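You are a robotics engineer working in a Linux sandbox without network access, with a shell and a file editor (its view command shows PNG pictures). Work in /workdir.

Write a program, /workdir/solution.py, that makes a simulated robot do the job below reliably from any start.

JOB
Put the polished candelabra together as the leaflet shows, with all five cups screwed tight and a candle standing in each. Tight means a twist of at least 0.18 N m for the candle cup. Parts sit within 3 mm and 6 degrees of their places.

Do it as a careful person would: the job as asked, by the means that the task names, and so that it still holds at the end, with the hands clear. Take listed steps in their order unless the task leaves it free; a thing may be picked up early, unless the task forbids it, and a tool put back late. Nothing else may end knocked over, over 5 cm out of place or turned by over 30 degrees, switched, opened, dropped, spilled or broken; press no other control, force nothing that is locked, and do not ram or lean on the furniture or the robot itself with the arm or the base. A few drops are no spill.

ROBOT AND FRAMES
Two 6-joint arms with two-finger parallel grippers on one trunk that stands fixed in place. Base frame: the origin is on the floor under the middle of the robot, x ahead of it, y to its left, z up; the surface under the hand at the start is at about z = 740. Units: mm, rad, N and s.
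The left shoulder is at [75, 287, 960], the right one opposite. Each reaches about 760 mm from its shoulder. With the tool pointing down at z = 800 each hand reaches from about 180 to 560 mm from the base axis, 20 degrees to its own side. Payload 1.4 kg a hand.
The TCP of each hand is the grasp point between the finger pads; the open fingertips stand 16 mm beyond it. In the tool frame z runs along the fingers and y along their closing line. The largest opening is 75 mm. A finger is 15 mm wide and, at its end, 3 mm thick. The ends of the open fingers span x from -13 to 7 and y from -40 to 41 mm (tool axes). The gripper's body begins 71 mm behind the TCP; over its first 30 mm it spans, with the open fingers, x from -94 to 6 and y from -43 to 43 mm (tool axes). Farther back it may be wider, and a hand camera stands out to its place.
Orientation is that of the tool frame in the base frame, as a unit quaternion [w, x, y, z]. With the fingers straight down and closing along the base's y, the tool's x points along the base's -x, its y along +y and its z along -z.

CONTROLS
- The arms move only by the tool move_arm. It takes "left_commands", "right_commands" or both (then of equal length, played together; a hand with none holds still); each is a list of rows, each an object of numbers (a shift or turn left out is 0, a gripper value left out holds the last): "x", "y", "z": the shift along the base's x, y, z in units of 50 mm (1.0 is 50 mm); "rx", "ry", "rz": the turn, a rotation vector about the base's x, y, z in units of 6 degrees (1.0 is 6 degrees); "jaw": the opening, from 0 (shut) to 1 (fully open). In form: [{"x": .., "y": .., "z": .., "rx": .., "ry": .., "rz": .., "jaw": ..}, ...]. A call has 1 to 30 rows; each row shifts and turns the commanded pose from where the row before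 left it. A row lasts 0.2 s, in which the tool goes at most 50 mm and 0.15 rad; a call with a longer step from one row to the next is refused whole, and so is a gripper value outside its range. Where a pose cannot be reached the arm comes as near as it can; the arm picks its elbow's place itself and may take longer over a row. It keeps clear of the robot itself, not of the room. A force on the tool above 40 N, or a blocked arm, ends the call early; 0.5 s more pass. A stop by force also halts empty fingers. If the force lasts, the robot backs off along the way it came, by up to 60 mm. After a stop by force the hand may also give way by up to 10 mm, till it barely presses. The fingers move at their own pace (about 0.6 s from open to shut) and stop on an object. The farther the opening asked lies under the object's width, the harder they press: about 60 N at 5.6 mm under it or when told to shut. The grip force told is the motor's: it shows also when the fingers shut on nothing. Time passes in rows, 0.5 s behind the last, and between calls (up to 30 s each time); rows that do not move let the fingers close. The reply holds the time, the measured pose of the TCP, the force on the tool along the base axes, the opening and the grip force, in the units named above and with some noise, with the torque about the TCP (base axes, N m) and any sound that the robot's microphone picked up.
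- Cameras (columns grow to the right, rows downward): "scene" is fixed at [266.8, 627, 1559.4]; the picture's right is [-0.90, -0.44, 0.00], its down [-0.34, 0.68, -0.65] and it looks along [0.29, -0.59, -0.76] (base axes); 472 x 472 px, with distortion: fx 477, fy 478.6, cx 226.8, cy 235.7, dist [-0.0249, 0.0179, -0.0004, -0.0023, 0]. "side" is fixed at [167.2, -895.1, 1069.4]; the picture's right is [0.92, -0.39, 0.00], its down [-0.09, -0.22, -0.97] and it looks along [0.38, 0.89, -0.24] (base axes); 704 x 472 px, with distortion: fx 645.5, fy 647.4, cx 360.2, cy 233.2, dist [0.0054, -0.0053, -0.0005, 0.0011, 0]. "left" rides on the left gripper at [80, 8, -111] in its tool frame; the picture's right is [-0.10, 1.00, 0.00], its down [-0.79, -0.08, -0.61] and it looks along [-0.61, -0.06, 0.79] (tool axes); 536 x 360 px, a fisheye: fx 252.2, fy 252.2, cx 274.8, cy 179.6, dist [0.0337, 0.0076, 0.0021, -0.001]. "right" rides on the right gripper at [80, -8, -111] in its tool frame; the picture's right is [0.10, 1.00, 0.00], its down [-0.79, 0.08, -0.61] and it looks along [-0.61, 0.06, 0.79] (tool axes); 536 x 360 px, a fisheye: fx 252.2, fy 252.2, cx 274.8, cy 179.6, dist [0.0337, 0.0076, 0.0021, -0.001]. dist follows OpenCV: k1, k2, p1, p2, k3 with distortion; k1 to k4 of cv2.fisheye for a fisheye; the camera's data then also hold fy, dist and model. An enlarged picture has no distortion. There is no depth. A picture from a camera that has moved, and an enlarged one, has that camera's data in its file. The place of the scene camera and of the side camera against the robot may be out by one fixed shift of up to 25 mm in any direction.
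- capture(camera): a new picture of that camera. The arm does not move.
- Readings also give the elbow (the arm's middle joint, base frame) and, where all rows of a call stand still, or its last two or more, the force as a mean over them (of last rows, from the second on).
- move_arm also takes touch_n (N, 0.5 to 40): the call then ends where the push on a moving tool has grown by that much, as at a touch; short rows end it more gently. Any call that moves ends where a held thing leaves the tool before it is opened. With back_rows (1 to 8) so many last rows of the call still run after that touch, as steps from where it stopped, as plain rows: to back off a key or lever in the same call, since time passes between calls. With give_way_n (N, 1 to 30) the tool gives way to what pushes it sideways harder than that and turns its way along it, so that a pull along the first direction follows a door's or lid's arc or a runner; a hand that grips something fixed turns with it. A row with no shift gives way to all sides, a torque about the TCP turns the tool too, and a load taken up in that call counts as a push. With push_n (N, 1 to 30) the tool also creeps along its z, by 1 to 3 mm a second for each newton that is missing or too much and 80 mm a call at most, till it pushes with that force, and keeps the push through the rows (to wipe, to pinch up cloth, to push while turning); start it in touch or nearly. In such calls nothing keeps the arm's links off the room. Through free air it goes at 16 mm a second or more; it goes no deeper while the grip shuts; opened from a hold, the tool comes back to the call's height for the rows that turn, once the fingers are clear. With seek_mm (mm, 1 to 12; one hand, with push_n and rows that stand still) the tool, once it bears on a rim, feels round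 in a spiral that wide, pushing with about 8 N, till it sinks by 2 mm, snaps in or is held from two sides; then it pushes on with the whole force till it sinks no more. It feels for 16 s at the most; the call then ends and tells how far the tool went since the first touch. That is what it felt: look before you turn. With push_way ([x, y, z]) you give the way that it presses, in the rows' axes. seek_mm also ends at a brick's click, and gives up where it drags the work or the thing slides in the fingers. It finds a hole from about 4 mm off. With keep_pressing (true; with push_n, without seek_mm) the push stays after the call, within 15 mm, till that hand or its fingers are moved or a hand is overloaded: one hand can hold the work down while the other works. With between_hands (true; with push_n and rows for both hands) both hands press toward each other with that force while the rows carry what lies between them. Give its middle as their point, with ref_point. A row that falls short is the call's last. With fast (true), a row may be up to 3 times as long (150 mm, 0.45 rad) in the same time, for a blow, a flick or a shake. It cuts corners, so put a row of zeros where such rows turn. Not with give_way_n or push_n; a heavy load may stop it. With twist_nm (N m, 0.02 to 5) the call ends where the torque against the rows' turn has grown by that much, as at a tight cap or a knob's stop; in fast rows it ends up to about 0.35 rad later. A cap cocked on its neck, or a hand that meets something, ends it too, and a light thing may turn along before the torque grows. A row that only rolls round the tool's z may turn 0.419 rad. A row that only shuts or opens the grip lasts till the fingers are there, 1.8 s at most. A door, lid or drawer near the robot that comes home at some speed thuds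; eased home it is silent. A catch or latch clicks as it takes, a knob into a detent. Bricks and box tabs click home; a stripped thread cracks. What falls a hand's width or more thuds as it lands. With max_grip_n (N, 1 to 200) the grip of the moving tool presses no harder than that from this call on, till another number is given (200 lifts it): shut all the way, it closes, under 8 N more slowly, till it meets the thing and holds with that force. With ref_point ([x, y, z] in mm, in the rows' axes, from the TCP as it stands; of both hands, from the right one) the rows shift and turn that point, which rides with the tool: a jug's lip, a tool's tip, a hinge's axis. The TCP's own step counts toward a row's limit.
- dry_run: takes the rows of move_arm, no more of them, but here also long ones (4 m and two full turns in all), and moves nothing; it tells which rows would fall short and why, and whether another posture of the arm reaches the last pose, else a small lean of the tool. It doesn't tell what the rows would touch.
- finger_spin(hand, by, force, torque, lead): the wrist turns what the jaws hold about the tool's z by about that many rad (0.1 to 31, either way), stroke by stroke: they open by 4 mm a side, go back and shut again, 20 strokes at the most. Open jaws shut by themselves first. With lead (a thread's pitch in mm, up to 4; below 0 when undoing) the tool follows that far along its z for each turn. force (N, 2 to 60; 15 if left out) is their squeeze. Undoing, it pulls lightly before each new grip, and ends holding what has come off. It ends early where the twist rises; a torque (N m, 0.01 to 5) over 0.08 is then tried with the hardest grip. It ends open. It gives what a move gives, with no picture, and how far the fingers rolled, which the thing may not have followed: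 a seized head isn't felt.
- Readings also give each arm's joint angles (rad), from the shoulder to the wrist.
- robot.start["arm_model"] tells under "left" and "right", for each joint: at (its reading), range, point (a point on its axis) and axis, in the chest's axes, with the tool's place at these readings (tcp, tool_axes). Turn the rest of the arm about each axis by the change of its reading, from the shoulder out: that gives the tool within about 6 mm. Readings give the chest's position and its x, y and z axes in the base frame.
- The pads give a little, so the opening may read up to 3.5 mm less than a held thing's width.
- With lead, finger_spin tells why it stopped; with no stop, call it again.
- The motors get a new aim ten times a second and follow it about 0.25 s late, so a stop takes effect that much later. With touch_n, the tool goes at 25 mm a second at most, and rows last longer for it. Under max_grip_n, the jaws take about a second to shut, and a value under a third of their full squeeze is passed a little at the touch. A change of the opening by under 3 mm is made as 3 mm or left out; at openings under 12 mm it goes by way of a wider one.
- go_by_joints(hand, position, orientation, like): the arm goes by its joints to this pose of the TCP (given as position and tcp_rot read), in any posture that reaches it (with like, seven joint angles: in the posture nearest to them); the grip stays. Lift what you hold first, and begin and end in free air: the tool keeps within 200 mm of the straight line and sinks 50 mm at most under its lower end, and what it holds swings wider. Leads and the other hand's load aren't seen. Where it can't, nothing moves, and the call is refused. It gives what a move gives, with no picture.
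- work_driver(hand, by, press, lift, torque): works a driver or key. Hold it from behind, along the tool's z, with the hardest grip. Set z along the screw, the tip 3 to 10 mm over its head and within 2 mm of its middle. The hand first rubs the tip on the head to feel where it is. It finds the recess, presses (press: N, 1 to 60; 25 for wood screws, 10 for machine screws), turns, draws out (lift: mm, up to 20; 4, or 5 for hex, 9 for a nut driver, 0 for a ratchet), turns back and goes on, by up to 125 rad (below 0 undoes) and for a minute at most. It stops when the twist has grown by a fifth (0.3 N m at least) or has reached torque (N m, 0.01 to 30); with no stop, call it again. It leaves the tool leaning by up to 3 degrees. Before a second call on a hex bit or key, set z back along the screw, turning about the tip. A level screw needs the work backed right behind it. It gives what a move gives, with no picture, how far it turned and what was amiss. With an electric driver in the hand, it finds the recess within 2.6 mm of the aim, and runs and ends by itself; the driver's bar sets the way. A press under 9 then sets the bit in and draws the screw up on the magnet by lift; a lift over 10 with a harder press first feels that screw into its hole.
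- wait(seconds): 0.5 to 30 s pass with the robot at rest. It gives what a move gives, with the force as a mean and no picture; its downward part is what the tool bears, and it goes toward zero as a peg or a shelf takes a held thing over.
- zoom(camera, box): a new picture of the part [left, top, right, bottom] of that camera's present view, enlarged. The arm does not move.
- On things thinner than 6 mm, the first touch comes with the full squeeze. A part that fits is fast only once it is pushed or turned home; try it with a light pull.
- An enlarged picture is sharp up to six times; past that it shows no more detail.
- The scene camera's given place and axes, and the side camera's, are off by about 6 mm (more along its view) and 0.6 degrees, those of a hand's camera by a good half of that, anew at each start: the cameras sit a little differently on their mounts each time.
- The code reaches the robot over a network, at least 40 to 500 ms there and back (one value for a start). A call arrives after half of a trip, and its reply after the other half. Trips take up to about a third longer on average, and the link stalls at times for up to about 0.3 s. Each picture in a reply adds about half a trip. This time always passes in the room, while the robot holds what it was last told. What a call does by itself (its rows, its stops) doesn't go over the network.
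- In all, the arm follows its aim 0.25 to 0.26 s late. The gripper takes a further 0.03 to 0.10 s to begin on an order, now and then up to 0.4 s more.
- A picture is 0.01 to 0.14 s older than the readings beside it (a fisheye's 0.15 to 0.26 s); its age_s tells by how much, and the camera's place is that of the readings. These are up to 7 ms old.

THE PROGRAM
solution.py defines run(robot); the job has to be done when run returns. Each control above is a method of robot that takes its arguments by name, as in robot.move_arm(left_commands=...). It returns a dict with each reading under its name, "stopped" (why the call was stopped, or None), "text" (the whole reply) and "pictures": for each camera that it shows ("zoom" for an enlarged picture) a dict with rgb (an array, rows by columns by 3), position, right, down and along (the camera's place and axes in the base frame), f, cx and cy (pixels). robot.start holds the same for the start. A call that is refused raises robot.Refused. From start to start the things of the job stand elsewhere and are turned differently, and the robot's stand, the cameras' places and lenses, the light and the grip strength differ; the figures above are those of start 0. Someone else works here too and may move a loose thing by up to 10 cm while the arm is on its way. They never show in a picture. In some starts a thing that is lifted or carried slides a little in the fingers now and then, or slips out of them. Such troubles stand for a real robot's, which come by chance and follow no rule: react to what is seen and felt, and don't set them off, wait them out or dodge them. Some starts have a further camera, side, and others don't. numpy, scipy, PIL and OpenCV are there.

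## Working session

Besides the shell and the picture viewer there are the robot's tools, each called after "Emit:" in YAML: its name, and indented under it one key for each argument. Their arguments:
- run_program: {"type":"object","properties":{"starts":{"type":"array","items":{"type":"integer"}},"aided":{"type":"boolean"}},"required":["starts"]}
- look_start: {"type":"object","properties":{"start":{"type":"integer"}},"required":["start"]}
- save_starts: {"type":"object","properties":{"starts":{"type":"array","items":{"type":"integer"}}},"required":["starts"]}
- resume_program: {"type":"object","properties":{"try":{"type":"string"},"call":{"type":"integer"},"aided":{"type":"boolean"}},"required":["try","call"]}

Start 0 reads:
clock: 0.0
left_position: [260.1, 86.8, 1009.5]
left_tcp_rot: [0.003, 0.003, 1.0, 0.002]
left_wrist_force: [-0.5, -0.7, -0.1]
left_torque: [0.0, 0.01, 0.02]
left_width: 75.0
left_grip_force: 0.1
left_joint angles: [0.721, 0.204, 0.0, 1.482, 1.454, 1.576, 0.717]
left_elbow: [115.1, 252.0, 1219.1]
right_position: [246.7, -481.1, 1025.9]
right_tcp_rot: [-0.001, 0.002, 1.0, -0.005]
right_wrist_force: [0.4, 0.0, -0.4]
right_torque: [-0.04, -0.03, -0.01]
right_width: 75.0
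right_grip_force: 0.1
right_joint angles: [-0.661, 0.089, 0.0, 1.55, 1.497, 1.58, -0.656]
right_elbow: [94.0, -327.0, 1222.9]
chest position: [0.0, 0.2, 959.8]
chest axes: [[1.0, 0.0, 0.0], [0.0, 1.0, 0.0], [0.0, 0.0, 1.0]]
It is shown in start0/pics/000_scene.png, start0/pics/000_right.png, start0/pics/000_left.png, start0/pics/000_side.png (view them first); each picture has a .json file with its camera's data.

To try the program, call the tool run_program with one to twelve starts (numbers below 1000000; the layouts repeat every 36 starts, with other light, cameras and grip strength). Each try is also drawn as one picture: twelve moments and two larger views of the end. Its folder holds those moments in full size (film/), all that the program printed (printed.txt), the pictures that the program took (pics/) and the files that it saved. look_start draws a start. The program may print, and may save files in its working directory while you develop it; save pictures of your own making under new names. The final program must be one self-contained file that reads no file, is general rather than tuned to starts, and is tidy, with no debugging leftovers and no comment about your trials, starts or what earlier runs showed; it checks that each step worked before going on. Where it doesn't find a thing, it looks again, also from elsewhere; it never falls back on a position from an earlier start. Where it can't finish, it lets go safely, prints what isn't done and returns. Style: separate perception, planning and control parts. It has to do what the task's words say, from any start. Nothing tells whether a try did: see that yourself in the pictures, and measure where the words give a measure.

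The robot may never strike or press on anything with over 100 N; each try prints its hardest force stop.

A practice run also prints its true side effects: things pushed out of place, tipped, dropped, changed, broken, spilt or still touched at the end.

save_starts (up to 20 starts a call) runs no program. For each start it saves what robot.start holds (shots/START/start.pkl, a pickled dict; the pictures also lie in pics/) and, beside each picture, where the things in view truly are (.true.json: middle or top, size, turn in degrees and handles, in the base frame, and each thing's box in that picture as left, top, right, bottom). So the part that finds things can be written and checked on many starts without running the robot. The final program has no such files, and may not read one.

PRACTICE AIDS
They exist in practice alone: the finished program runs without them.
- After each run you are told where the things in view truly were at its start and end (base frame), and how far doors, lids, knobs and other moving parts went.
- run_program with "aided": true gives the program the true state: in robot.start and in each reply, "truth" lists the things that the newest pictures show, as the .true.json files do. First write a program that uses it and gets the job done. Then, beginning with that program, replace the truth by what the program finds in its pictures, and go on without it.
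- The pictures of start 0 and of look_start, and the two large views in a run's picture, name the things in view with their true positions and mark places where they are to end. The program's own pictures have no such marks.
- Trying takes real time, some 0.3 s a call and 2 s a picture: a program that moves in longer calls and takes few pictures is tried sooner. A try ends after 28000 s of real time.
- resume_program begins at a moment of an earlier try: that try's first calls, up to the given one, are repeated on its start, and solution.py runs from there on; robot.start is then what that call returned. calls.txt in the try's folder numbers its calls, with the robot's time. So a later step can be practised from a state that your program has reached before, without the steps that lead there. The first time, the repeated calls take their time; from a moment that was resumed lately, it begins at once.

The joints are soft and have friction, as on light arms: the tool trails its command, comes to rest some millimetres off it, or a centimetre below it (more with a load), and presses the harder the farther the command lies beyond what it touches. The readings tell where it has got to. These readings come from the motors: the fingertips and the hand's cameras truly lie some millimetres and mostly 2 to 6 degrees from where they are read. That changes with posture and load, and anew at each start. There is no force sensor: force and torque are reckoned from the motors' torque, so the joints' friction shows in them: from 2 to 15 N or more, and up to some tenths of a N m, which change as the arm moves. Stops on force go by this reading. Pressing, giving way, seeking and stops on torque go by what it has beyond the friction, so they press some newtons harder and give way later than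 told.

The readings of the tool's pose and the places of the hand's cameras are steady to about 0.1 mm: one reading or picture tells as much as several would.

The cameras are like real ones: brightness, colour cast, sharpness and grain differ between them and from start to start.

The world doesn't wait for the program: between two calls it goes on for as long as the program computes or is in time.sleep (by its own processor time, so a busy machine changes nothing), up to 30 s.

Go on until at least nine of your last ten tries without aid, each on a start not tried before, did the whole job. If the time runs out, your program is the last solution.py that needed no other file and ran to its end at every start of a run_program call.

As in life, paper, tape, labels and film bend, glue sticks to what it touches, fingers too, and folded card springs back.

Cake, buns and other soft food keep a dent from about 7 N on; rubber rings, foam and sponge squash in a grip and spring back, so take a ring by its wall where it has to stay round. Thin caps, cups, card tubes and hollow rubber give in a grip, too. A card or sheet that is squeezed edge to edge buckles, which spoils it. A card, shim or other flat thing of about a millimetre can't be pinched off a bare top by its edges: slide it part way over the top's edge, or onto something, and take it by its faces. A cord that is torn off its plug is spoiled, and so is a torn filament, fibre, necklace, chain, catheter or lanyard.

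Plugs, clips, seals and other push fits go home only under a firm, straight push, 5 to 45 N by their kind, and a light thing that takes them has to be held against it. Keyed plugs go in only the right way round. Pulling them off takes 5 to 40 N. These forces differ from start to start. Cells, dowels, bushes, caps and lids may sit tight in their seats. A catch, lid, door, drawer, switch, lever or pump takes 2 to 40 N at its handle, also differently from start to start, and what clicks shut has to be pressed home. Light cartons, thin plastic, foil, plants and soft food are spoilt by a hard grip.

```bash
cd /workdir && ls -laR . | head -50 && cat start0/pics/*.json | head -200; nproc; python3 -c "import cv2, scipy, numpy, sys; print(cv2.__version__, scipy.__version__, numpy.__version__, sys.version)"
```

```text
.:
total 16
drwxr-xr-x  4 agent agent 4096 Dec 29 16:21 .
drwxr-xr-x 22 root  root  4096 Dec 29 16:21 ..
drwxr-xr-x  2 agent agent 4096 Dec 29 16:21 pics
drwxr-xr-x  3 agent agent 4096 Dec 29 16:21 start0

./pics:
total 8
drwxr-xr-x 2 agent agent 4096 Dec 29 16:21 .
drwxr-xr-x 4 agent agent 4096 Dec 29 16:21 ..

./start0:
total 12
drwxr-xr-x 3 agent agent 4096 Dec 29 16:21 .
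drwxr-xr-x 4 agent agent 4096 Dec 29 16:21 ..
drwxr-xr-x 2 agent agent 4096 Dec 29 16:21 pics

./start0/pics:
total 1360
drwxr-xr-x 2 agent agent   4096 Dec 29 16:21 .
drwxr-xr-x 3 agent agent   4096 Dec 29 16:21 ..
-rw-r--r-- 1 agent agent    268 Jan  1  1970 000_left.json
-rw-r--r-- 1 agent agent 254119 Jan  1  1970 000_left.png
-rw-r--r-- 1 agent agent    272 Jan  1  1970 000_right.json
-rw-r--r-- 1 agent agent 311354 Jan  1  1970 000_right.png
-rw-r--r-- 1 agent agent    277 Jan  1  1970 000_scene.json
-rw-r--r-- 1 agent agent 336216 Jan  1  1970 000_scene.png
-rw-r--r-- 1 agent agent    275 Jan  1  1970 000_side.json
-rw-r--r-- 1 agent agent 452492 Jan  1  1970 000_side.png
{"position": [179.1, 94.3, 1120.0], "right": [0.1024, 0.9947, 0.0041], "down": [0.7834, -0.0831, 0.6158], "along": [0.613, -0.06, -0.7878], "f": 252.2, "cx": 274.8, "cy": 179.6, "fy": 252.2, "dist": [0.0337, 0.0076, 0.0021, -0.001], "model": "fisheye", "age_s": 0.218}{"position": [166.7, -487.4, 1136.9], "right": [-0.093, 0.9956, -0.0096], "down": [0.7881, 0.0795, 0.6104], "along": [0.6085, 0.0492, -0.7921], "f": 252.2, "cx": 274.8, "cy": 179.6, "fy": 252.2, "dist": [0.0337, 0.0076, 0.0021, -0.001], "model": "fisheye", "age_s": 0.213}{"position": [266.8, 627.0, 1559.4], "right": [-0.8963, -0.4434, 0.0], "down": [-0.3351, 0.6775, -0.6547], "along": [0.2903, -0.5869, -0.7559], "f": 477.0, "cx": 226.8, "cy": 235.7, "fy": 478.6, "dist": [-0.0249, 0.0179, -0.0004, -0.0023, 0], "model": "radial", "age_s": 0.054}{"position": [167.2, -895.1, 1069.4], "right": [0.9218, -0.3876, 0.0], "down": [-0.0938, -0.223, -0.9703], "along": [0.3761, 0.8944, -0.2419], "f": 645.5, "cx": 360.2, "cy": 233.2, "fy": 647.4, "dist": [0.0054, -0.0053, -0.0005, 0.0011, 0], "model": "radial", "age_s": 0.061}2
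4.12.0 1.16.1 2.3.5 3.13.15 (main, Aug  5 2026, 12:25:43) [GCC 15.3.0]
```

View /workdir/start0/pics/000_scene.png

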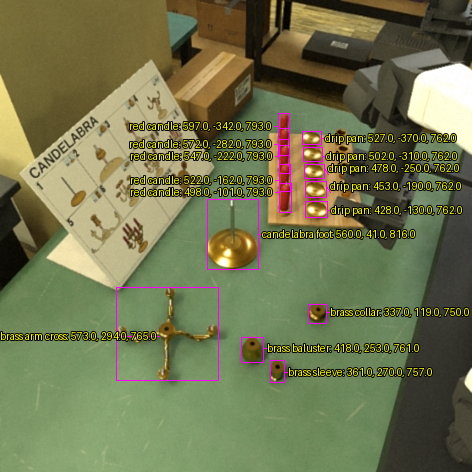

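View /workdir/start0/pics/000_right.png

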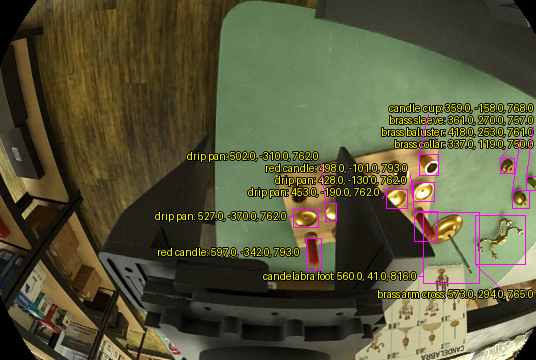

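View /workdir/start0/pics/000_left.png

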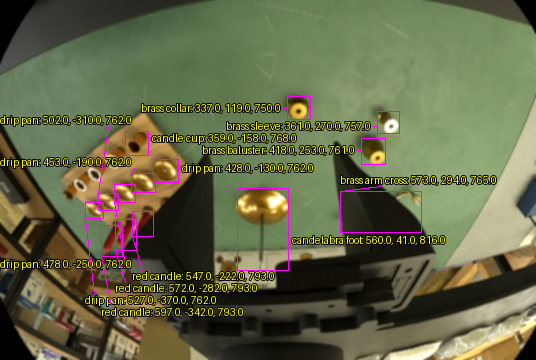

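View /workdir/start0/pics/000_side.png

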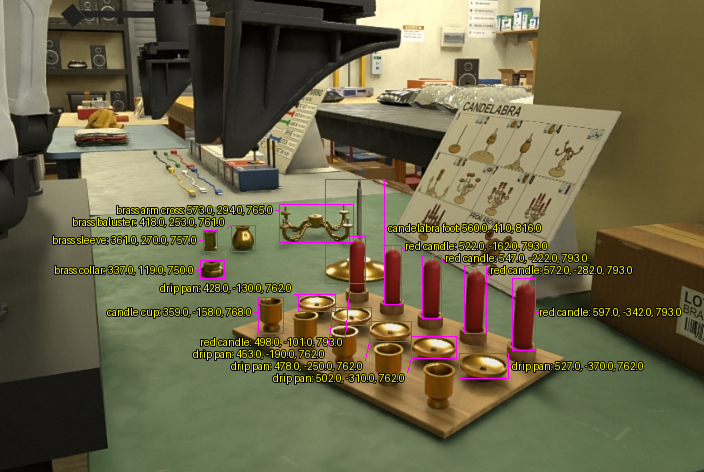

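Emit:
save_starts:
  starts: [0,1,2,3,4,5,6,7,8,9,10,11,12,13,14,15,16,17]

```text
shots/0: start.pkl, pics/000_scene.true.json, pics/000_right.true.json, pics/000_left.true.json, pics/000_side.true.json
shots/1: start.pkl, pics/000_scene.true.json, pics/000_right.true.json, pics/000_left.true.json, pics/000_side.true.json
shots/2: start.pkl, pics/000_scene.true.json, pics/000_right.true.json, pics/000_left.true.json, pics/000_side.true.json
shots/3: start.pkl, pics/000_scene.true.json, pics/000_right.true.json, pics/000_left.true.json, pics/000_side.true.json
shots/4: start.pkl, pics/000_scene.true.json, pics/000_right.true.json, pics/000_left.true.json, pics/000_side.true.json
shots/5: start.pkl, pics/000_scene.true.json, pics/000_right.true.json, pics/000_left.true.json, pics/000_side.true.json
shots/6: start.pkl, pics/000_scene.true.json, pics/000_right.true.json, pics/000_left.true.json, pics/000_side.true.json
shots/7: start.pkl, pics/000_scene.true.json, pics/000_right.true.json, pics/000_left.true.json, pics/000_side.true.json
shots/8: start.pkl, pics/000_scene.true.json, pics/000_right.true.json, pics/000_left.true.json, pics/000_side.true.json
shots/9: start.pkl, pics/000_scene.true.json, pics/000_right.true.json, pics/000_left.true.json, pics/000_side.true.json
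shots/10: start.pkl, pics/000_scene.true.json, pics/000_right.true.json, pics/000_left.true.json, pics/000_side.true.json
shots/11: start.pkl, pics/000_scene.true.json, pics/000_right.true.json, pics/000_left.true.json, pics/000_side.true.json
shots/12: start.pkl, pics/000_scene.true.json, pics/000_right.true.json, pics/000_left.true.json, pics/000_side.true.json
shots/13: start.pkl, pics/000_scene.true.json, pics/000_right.true.json, pics/000_left.true.json, pics/000_side.true.json
shots/14: start.pkl, pics/000_scene.true.json, pics/000_right.true.json, pics/000_left.true.json, pics/000_side.true.json
shots/15: start.pkl, pics/000_scene.true.json, pics/000_right.true.json, pics/000_left.true.json, pics/000_side.true.json
shots/16: start.pkl, pics/000_scene.true.json, pics/000_right.true.json, pics/000_left.true.json, pics/000_side.true.json
shots/17: start.pkl, pics/000_scene.true.json, pics/000_right.true.json, pics/000_left.true.json, pics/000_side.true.json
```

```bash
cd /workdir && cat > solution.py <<'EOF'
import numpy as np, pickle
from PIL import Image
def run(robot):
    s = robot.start
    for k,v in s.items():
        if k not in ('pictures',):
            print(k, ':', v)
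    for k,v in s['pictures'].items():
        print(k, {a:b for a,b in v.items() if a!='rgb'})
    print([a for a in dir(robot) if not a.startswith('_')])
    r = robot.zoom(camera='side', box=[400,90,630,310])
    print(r['text']); print({a:b for a,b in r['pictures']['zoom'].items() if a!='rgb'}, r['pictures']['zoom']['rgb'].shape)
    r = robot.zoom(camera='side', box=[440,100,610,215])
    r = robot.zoom(camera='side', box=[410,180,580,295])
    r = robot.zoom(camera='scene', box=[0,60,220,280])
    r = robot.zoom(camera='side', box=[190,170,390,300])
    r = robot.zoom(camera='side', box=[230,230,570,440])
    r = robot.zoom(camera='scene', box=[110,260,340,400])
EOF
```

```text
(no output)
```

Emit:
run_program:
  starts: [0]
  aided: true

```text
start 0: the program ran to its end; ended at 1 s after 7 calls; force stops 0; side effects: none; picture: runs/002_start0/film.png
truly, at the start (base frame, mm): candelabra foot middle [560.0, 41.0, 816.0], turned -106.0 degrees; brass collar middle [337.0, 119.0, 750.0], turned -128.0 degrees; brass baluster middle [418.0, 253.0, 761.0], turned -80.0 degrees; brass sleeve middle [361.0, 270.0, 757.0], turned -60.0 degrees; brass arm cross middle [573.0, 294.0, 765.0], turned -63.0 degrees; drip pan middle [428.0, -130.0, 762.0], turned -68.0 degrees; red candle middle [498.0, -101.0, 793.0], turned -68.0 degrees; drip pan middle [453.0, -190.0, 762.0], turned -68.0 degrees; red candle middle [522.0, -162.0, 793.0], turned -68.0 degrees; drip pan middle [478.0, -250.0, 762.0], turned -68.0 degrees; red candle middle [547.0, -222.0, 793.0], turned -68.0 degrees; drip pan middle [502.0, -310.0, 762.0], turned -68.0 degrees; red candle middle [572.0, -282.0, 793.0], turned -68.0 degrees; drip pan middle [527.0, -370.0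, 762.0], turned -68.0 degrees; red candle middle [597.0, -342.0, 793.0], turned -68.0 degrees; candle cup middle [359.0, -158.0, 768.0], turned -68.0 degrees
truly, at the end (base frame, mm): candelabra foot middle [560.0, 41.0, 816.0], turned -106.0 degrees; brass collar middle [337.0, 119.0, 750.0], turned -128.0 degrees; brass baluster middle [418.0, 253.0, 761.0], turned -80.0 degrees; brass sleeve middle [361.0, 270.0, 757.0], turned -60.0 degrees; brass arm cross middle [573.0, 294.0, 765.0], turned -63.0 degrees; drip pan middle [428.0, -130.0, 762.0], turned -68.0 degrees; red candle middle [498.0, -101.0, 793.0], turned -68.0 degrees; drip pan middle [453.0, -190.0, 762.0], turned -68.0 degrees; red candle middle [522.0, -162.0, 793.0], turned -68.0 degrees; drip pan middle [478.0, -250.0, 762.0], turned -68.0 degrees; red candle middle [547.0, -222.0, 793.0], turned -68.0 degrees; drip pan middle [502.0, -310.0, 762.0], turned -68.0 degrees; red candle middle [572.0, -282.0, 793.0], turned -68.0 degrees; drip pan middle [527.0, -370.0, 762.0], turned -68.0 degrees; red candle middle [597.0, -342.0, 793.0], turned -68.0 degrees; candle cup middle [359.0, -158.0, 768.0], turned -68.0 degrees
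], 'tcp': [260.0, 86.8, 49.6], 'tool_axes': [[-1.0, 0.0044, -0.0053], [0.0044, 1.0, 0.0028], [0.0053, 0.0028, -1.0]]}, 'right': {'at': [-0.66096, 0.08919, 0.0, 1.54968, 1.49714, 1.58005, -0.65694], 'range': [[-2.58309, 3.01942], [-1.53589, 2.05949], [0.0, 0.0], [0.03491, 3.05433], [-1.53589, 1.53589], [0.03491, 3.10669], [-2.05949, 2.05949]], 'point': [[60.0, -300.0, -40.9], [75.8, -312.3, 0.0], [75.8, -312.3, 0.0], [94.4, -326.7, 262.9], [290.6, -479.3, 306.1], [322.0, -503.8, 232.4], [290.8, -479.9, 196.8]], 'axis': [[0.0, 0.0, 1.0], [0.6139, 0.7894, 0.0], [0.0, 0.0, 0.0], [0.6139, 0.7894, 0.0], [0.6139, 0.7894, 0.0], [-0.7894, 0.6139, -0.0056], [-0.0012, -0.0107, -0.9999]], 'slides': [False, False, False, False, False, False, False], 'tcp': [246.7, -481.1, 65.9], 'tool_axes': [[-1.0, 0.0042, 0.0012], [0.0041, 0.9999, -0.0107], [-0.0012, -0.0107, -0.9999]]}}
scene {'position': array([ 266.8,  627. , 1559.4]), 'right': array([-0.8963, -0.4434,  0.    ]), 'down': array([-0.3351,  0.6775, -0.6547]), 'along': array([ 0.2903, -0.5869, -0.7559]), 'f': 477.0, 'cx': 226.8, 'cy': 235.7, 'fy': 478.6, 'dist': array([-0.0249,  0.0179, -0.0004, -0.0023,  0.    ]), 'model': 'radial', 'age_s': 0.054}
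right {'position': array([ 166.7, -487.4, 1136.9]), 'right': array([-0.093 ,  0.9956, -0.0096]), 'down': array([0.7881, 0.0795, 0.6104]), 'along': array([ 0.6085,  0.0492, -0.7921]), 'f': 252.2, 'cx': 274.8, 'cy': 179.6, 'fy': 252.2, 'dist': array([ 0.0337,  0.0076,  0.0021, -0.001 ]), 'model': 'fisheye', 'age_s': 0.213}
left {'position': array([ 179.1,   94.3, 1120. ]), 'right': array([0.1024, 0.9947, 0.0041]), 'down': array([ 0.7834, -0.0831,  0.6158]), 'along': array([ 0.613 , -0.06  , -0.7878]), 'f': 252.2, 'cx': 274.8, 'cy': 179.6, 'fy': 252.2, 'dist': array([ 0.0337,  0.0076,  0.0021, -0.001 ]), 'model': 'fisheye', 'age_s': 0.218}
side {'position': array([ 167.2, -895.1, 1069.4]), 'right': array([ 0.9218, -0.3876,  0.    ]), 'down': array([-0.0938, -0.223 , -0.9703]), 'along': array([ 0.3761,  0.8944, -0.2419]), 'f': 645.5, 'cx': 360.2, 'cy': 233.2, 'fy': 647.4, 'dist': array([ 0.0054, -0.0053, -0.0005,  0.0011,  0.    ]), 'model': 'radial', 'age_s': 0.061}
['Refused', 'start']
2.16 times; it has an f, cx and cy of its own
{'position': array([ 167.2, -895.1, 1069.4]), 'right': array([ 0.9218, -0.3876,  0.    ]), 'down': array([-0.0938, -0.223 , -0.9703]), 'along': array([ 0.3761,  0.8944, -0.2419]), 'f': 1394.4, 'cx': 18.2, 'cy': 308.1, 'age_s': 0.055} (474, 704, 3)
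```

```bash
cd /workdir && ls -R runs/002_start0 shots/0; cat runs/002_start0/printed.txt | head -c 9000; echo; cat runs/002_start0/calls.txt; cat shots/0/pics/000_side.true.json
```

```text
runs/002_start0:
calls.txt
film
film.png
pics
printed.txt
solution.py

runs/002_start0/film:
00_0s.png
01_0s.png
02_0s.png
03_0s.png
04_0s.png
05_0s.png
06_1s.png
07_1s.png
08_1s.png
09_1s.png
10_1s.png
11_1s.png

runs/002_start0/pics:
000_left.json
000_left.png
000_right.json
000_right.png
000_scene.json
000_scene.png
000_side.json
000_side.png
001_zoom.json
001_zoom.png
002_zoom.json
002_zoom.png
003_zoom.json
003_zoom.png
004_zoom.json
004_zoom.png
005_zoom.json
005_zoom.png
006_zoom.json
006_zoom.png
007_zoom.json
007_zoom.png

shots/0:
pics
start.pkl

shots/0/pics:
000_left.json
000_left.png
000_left.true.json
000_right.json
000_right.png
000_right.true.json
000_scene.json
000_scene.png
000_scene.true.json
000_side.json
000_side.png
000_side.true.json
stopped : None
text : clock: 0.0
left_position: [260.1, 86.8, 1009.5]
left_tcp_rot: [0.003, 0.003, 1.0, 0.002]
left_wrist_force: [-0.5, -0.7, -0.1]
left_torque: [0.0, 0.01, 0.02]
left_width: 75.0
left_grip_force: 0.1
left_joint angles: [0.721, 0.204, 0.0, 1.482, 1.454, 1.576, 0.717]
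left_elbow: [115.1, 252.0, 1219.1]
right_position: [246.7, -481.1, 1025.9]
right_tcp_rot: [-0.001, 0.002, 1.0, -0.005]
right_wrist_force: [0.4, 0.0, -0.4]
right_torque: [-0.04, -0.03, -0.01]
right_width: 75.0
right_grip_force: 0.1
right_joint angles: [-0.661, 0.089, 0.0, 1.55, 1.497, 1.58, -0.656]
right_elbow: [94.0, -327.0, 1222.9]
chest position: [0.0, 0.2, 959.8]
chest axes: [[1.0, 0.0, 0.0], [0.0, 1.0, 0.0], [0.0, 0.0, 1.0]]
clock : 0.0
left_position : [260.1, 86.8, 1009.5]
left_tcp_rot : [0.003, 0.003, 1.0, 0.002]
left_wrist_force : [-0.5, -0.7, -0.1]
left_torque : [0.0, 0.01, 0.02]
left_width : 75.0
left_grip_force : 0.1
left_joint angles : [0.721, 0.204, 0.0, 1.482, 1.454, 1.576, 0.717]
left_elbow : [115.1, 252.0, 1219.1]
right_position : [246.7, -481.1, 1025.9]
right_tcp_rot : [-0.001, 0.002, 1.0, -0.005]
right_wrist_force : [0.4, 0.0, -0.4]
right_torque : [-0.04, -0.03, -0.01]
right_width : 75.0
right_grip_force : 0.1
right_joint angles : [-0.661, 0.089, 0.0, 1.55, 1.497, 1.58, -0.656]
right_elbow : [94.0, -327.0, 1222.9]
chest position : [0.0, 0.2, 959.8]
chest axes : [[1.0, 0.0, 0.0], [0.0, 1.0, 0.0], [0.0, 0.0, 1.0]]
truth : [{'name': 'candelabra foot', 'centre': [560.0, 41.0, 816.0], 'size': [112.0, 112.0, 153.0], 'yaw': -106.0, 'tilt': 0, 'foot_top_z': [740.0, 893.0]}, {'name': 'brass collar', 'centre': [337.0, 119.0, 750.0], 'size': [36.0, 34.0, 20.0], 'yaw': -128.0, 'tilt': 0, 'foot_top_z': [740.0, 760.0]}, {'name': 'brass baluster', 'centre': [418.0, 253.0, 761.0], 'size': [41.0, 39.0, 42.0], 'yaw': -80.0, 'tilt': 0, 'foot_top_z': [740.0, 782.0]}, {'name': 'brass sleeve', 'centre': [361.0, 270.0, 757.0], 'size': [23.0, 22.0, 34.0], 'yaw': -60.0, 'tilt': 0, 'foot_top_z': [740.0, 774.0]}, {'name': 'brass arm cross', 'centre': [573.0, 294.0, 765.0], 'size':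 [190.0, 190.0, 50.0], 'yaw': -63.0, 'tilt': 0, 'foot_top_z': [740.0, 789.0]}, {'name': 'drip pan', 'centre': [428.0, -130.0, 762.0], 'size': [49.0, 49.0, 9.0], 'yaw': -68.0, 'tilt': 0, 'foot_top_z': [758.0, 767.0]}, {'name': 'red candle', 'centre': [498.0, -101.0, 793.0], 'size': [21.0, 21.0, 86.0], 'yaw': -68.0, 'tilt': 0, 'foot_top_z': [750.0, 836.0]}, {'name': 'drip pan', 'centre': [453.0, -190.0, 762.0], 'size': [49.0, 49.0, 9.0], 'yaw': -68.0, 'tilt': 0, 'foot_top_z': [758.0, 767.0]}, {'name': 'red candle', 'centre': [522.0, -162.0, 793.0], 'size': [21.0, 21.0, 86.0], 'yaw': -68.0, 'tilt': 0, 'foot_top_z': [750.0, 836.0]}, {'name': 'drip pan', 'centre': [478.0, -250.0, 762.0], 'size': [49.0, 49.0, 9.0], 'yaw': -68.0, 'tilt': 0, 'foot_top_z': [758.0, 767.0]}, {'name': 'red candle', 'centre': [547.0, -222.0, 793.0], 'size': [21.0, 21.0, 86.0], 'yaw': -68.0, 'tilt': 0, 'foot_top_z': [750.0, 836.0]}, {'name': 'drip pan', 'centre': [502.0, -310.0, 762.0], 'size': [49.0, 49.0, 9.0], 'yaw': -68.0, 'tilt': 0, 'foot_top_z': [758.0, 767.0]}, {'name': 'red candle', 'centre': [572.0, -282.0, 793.0], 'size': [21.0, 21.0, 86.0], 'yaw': -68.0, 'tilt': 0, 'foot_top_z': [750.0, 836.0]}, {'name': 'drip pan', 'centre': [527.0, -370.0, 762.0], 'size': [49.0, 49.0, 9.0], 'yaw': -68.0, 'tilt': 0, 'foot_top_z': [758.0, 767.0]}, {'name': 'red candle', 'centre': [597.0, -342.0, 793.0], 'size': [21.0, 21.0, 86.0], 'yaw': -68.0, 'tilt': 0, 'foot_top_z': [750.0, 836.0]}, {'name': 'candle cup', 'centre': [359.0, -158.0, 768.0], 'size': [28.0, 28.0, 36.0], 'yaw': -68.0, 'tilt': 0, 'foot_top_z': [750.0, 786.0]}]
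arm_model : {'left': {'at': [0.72152, 0.20351, 0.0, 1.48213, 1.45386, 1.57638, 0.71716], 'range': [[-2.58309, 3.01942], [-1.53589, 2.05949], [0.0, 0.0], [0.03491, 3.05433], [-1.53589, 1.53589], [0.03491, 3.10669], [-2.05949, 2.05949]], 'point': [[60.0, 300.0, -40.9], [75.0, 286.8, 0.0], [75.0, 286.8, 0.0], [115.0, 251.5, 258.6], [302.9, 86.2, 290.1], [332.7, 60.1, 216.2], [303.3, 86.2, 180.8]], 'axis': [[0.0, 0.0, -1.0], [0.6605, 0.7508, 0.0], [0.0, 0.0, 0.0], [0.6605, 0.7508, 0.0], [0.6605, 0.7508, 0.0], [0.7508, -0.6605, 0.0022], [-0.0053, -0.0028, 1.0]], 'slides': [False, False, False, False, False, False, False], 'tcp': [260.0, 86.8, 49.6], 'tool_axes': [[-1.0, 0.0044, -0.0053], [0.0044, 1.0, 0.0028], [0.0053, 0.0028, -1.0]]}, 'right': {'at': [-0.66096, 0.08919, 0.0, 1.54968, 1.49714, 1.58005, -0.65694], 'range': [[-2.58309, 3.01942], [-1.53589, 2.05949], [0.0, 0.0], [0.03491, 3.05433], [-1.53589, 1.53589], [0.03491, 3.10669], [-2.05949, 2.05949]], 'point': [[60.0, -300.0, -40.9], [75.8, -312.3, 0.0], [75.8, -312.3, 0.0], [94.4, -326.7, 262.9], [290.6, -479.3, 306.1], [322.0, -503.8, 232.4], [290.8, -479.9, 196.8]], 'axis': [[0.0, 0.0, 1.0], [0.6139, 0.7894, 0.0], [0.0, 0.0, 0.0], [0.6139, 0.7894, 0.0], [0.6139, 0.7894, 0.0], [-0.7894, 0.6139, -0.0056], [-0.0012, -0.0107, -0.9999]], 'slides': [False, False, False, False, False, False, False], 'tcp': [246.7, -481.1, 65.9], 'tool_axes': [[-1.0, 0.0042, 0.0012], [0.0041, 0.9999, -0.0107], [-0.0012, -0.0107, -0.9999]]}}
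scene {'position': array([ 266.8,  627. , 1559.4]), 'right': array([-0.8963, -0.4434,  0.    ]), 'down': array([-0.3351,  0.6775, -0.6547]), 'along': array([ 0.2903, -0.5869, -0.7559]), 'f': 477.0, 'cx': 226.8, 'cy': 235.7, 'fy': 478.6, 'dist': array([-0.0249,  0.0179, -0.0004, -0.0023,  0.    ]), 'model': 'radial', 'age_s': 0.054}
right {'position': array([ 166.7, -487.4, 1136.9]), 'right': array([-0.093 ,  0.9956, -0.0096]), 'down': array([0.7881, 0.0795, 0.6104]), 'along': array([ 0.6085,  0.0492, -0.7921]), 'f': 252.2, 'cx': 274.8, 'cy': 179.6, 'fy': 252.2, 'dist': array([ 0.0337,  0.0076,  0.0021, -0.001 ]), 'model': 'fisheye', 'age_s': 0.213}
left {'position': array([ 179.1,   94.3, 1120. ]), 'right': array([0.1024, 0.9947, 0.0041]), 'down': array([ 0.7834, -0.0831,  0.6158]), 'along': array([ 0.613 , -0.06  , -0.7878]), 'f': 252.2, 'cx': 274.8, 'cy': 179.6, 'fy': 252.2, 'dist': array([ 0.0337,  0.0076,  0.0021, -0.001 ]), 'model': 'fisheye', 'age_s': 0.218}
side {'position': array([ 167.2, -895.1, 1069.4]), 'right': array([ 0.9218, -0.3876,  0.    ]), 'down': array([-0.0938, -0.223 , -0.9703]), 'along': array([ 0.3761,  0.8944, -0.2419]), 'f': 645.5, 'cx': 360.2, 'cy': 233.2, 'fy': 647.4, 'dist': array([ 0.0054, -0.0053, -0.0005,  0.0011,  0.    ]), 'model': 'radial', 'age_s': 0.061}
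['Refused', 'start']
2.16 times; it has an f, cx and cy of its own
{'position': array([ 167.2, -895.1, 1069.4]), 'right': array([ 0.9218, -0.3876,  0.    ]), 'down': array([-0.0938, -0.223 , -0.9703]), 'along': array([ 0.3761,  0.8944, -0.2419]), 'f': 1394.4, 'cx': 18.2, 'cy': 308.1, 'age_s': 0.055} (474, 704, 3)

1 0.1 s zoom
2 0.2 s zoom
3 0.3 s zoom
4 0.4 s zoom
5 0.5 s zoom
6 0.6 s zoom
7 0.7 s zoom
{"time_s": 0.0, "things": [{"name": "candelabra foot", "centre": [560.0, 41.0, 816.0], "size": [112.0, 112.0, 153.0], "yaw": -106.0, "tilt": 0, "foot_top_z": [740.0, 893.0], "box": [325, 179, 384, 283]}, {"name": "brass collar", "centre": [337.0, 119.0, 750.0], "size": [36.0, 34.0, 20.0], "yaw": -128.0, "tilt": 0, "foot_top_z": [740.0, 760.0], "box": [200, 260, 224, 278]}, {"name": "brass baluster", "centre": [418.0, 253.0, 761.0], "size": [41.0, 39.0, 42.0], "yaw": -80.0, "tilt": 0, "foot_top_z": [740.0, 782.0], "box": [231, 225, 255, 251]}, {"name": "brass sleeve", "centre": [361.0, 270.0, 757.0], "size": [23.0, 22.0, 34.0], "yaw": -60.0, "tilt": 0, "foot_top_z": [740.0, 774.0], "box": [203, 230, 217, 251]}, {"name": "brass arm cross", "centre": [573.0, 294.0, 765.0], "size": [190.0, 190.0, 50.0], "yaw": -63.0, "tilt": 0, "foot_top_z": [740.0, 789.0], "box": [279, 204, 353, 242]}, {"name": "drip pan", "centre": [428.0, -130.0, 762.0], "size": [49.0, 49.0, 9.0], "yaw": -68.0, "tilt": 0, "foot_top_z": [758.0, 767.0], "box": [298, 294, 335, 311]}, {"name": "red candle", "centre": [498.0, -101.0, 793.0], "size": [21.0, 21.0, 86.0], "yaw": -68.0, "tilt": 0, "foot_top_z": [750.0, 836.0], "box": [349, 236, 365, 293]}, {"name": "drip pan", "centre": [453.0, -190.0, 762.0], "size": [49.0, 49.0, 9.0], "yaw": -68.0, "tilt": 0, "foot_top_z": [758.0, 767.0], "box": [331, 307, 371, 325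]}, {"name": "red candle", "centre": [522.0, -162.0, 793.0], "size": [21.0, 21.0, 86.0], "yaw": -68.0, "tilt": 0, "foot_top_z": [750.0, 836.0], "box": [384, 245, 401, 304]}, {"name": "drip pan", "centre": [478.0, -250.0, 762.0], "size": [49.0, 49.0, 9.0], "yaw": -68.0, "tilt": 0, "foot_top_z": [758.0, 767.0], "box": [369, 321, 411, 341]}, {"name": "red candle", "centre": [547.0, -222.0, 793.0], "size": [21.0, 21.0, 86.0], "yaw": -68.0, "tilt": 0, "foot_top_z": [750.0, 836.0], "box": [422, 255, 441, 318]}, {"name": "drip pan", "centre": [502.0, -310.0, 762.0], "size": [49.0, 49.0, 9.0], "yaw": -68.0, "tilt": 0, "foot_top_z": [758.0, 767.0], "box": [411, 336, 456, 358]}, {"name": "red candle", "centre": [572.0, -282.0, 793.0], "size": [21.0, 21.0, 86.0], "yaw": -68.0, "tilt": 0, "foot_top_z": [750.0, 836.0], "box": [464, 265, 486, 333]}, {"name": "drip pan", "centre": [527.0, -370.0, 762.0], "size": [49.0, 49.0, 9.0], "yaw": -68.0, "tilt": 0, "foot_top_z": [758.0, 767.0], "box": [459, 353, 508, 378]}, {"name": "red candle", "centre": [597.0, -342.0, 793.0], "size": [21.0, 21.0, 86.0], "yaw": -68.0, "tilt": 0, "foot_top_z": [750.0, 836.0], "box": [512, 278, 535, 350]}, {"name": "candle cup", "centre": [359.0, -158.0, 768.0], "size": [28.0, 28.0, 36.0], "yaw": -68.0, "tilt": 0, "foot_top_z": [750.0, 786.0], "box": [258, 297, 283, 333]}]}
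```

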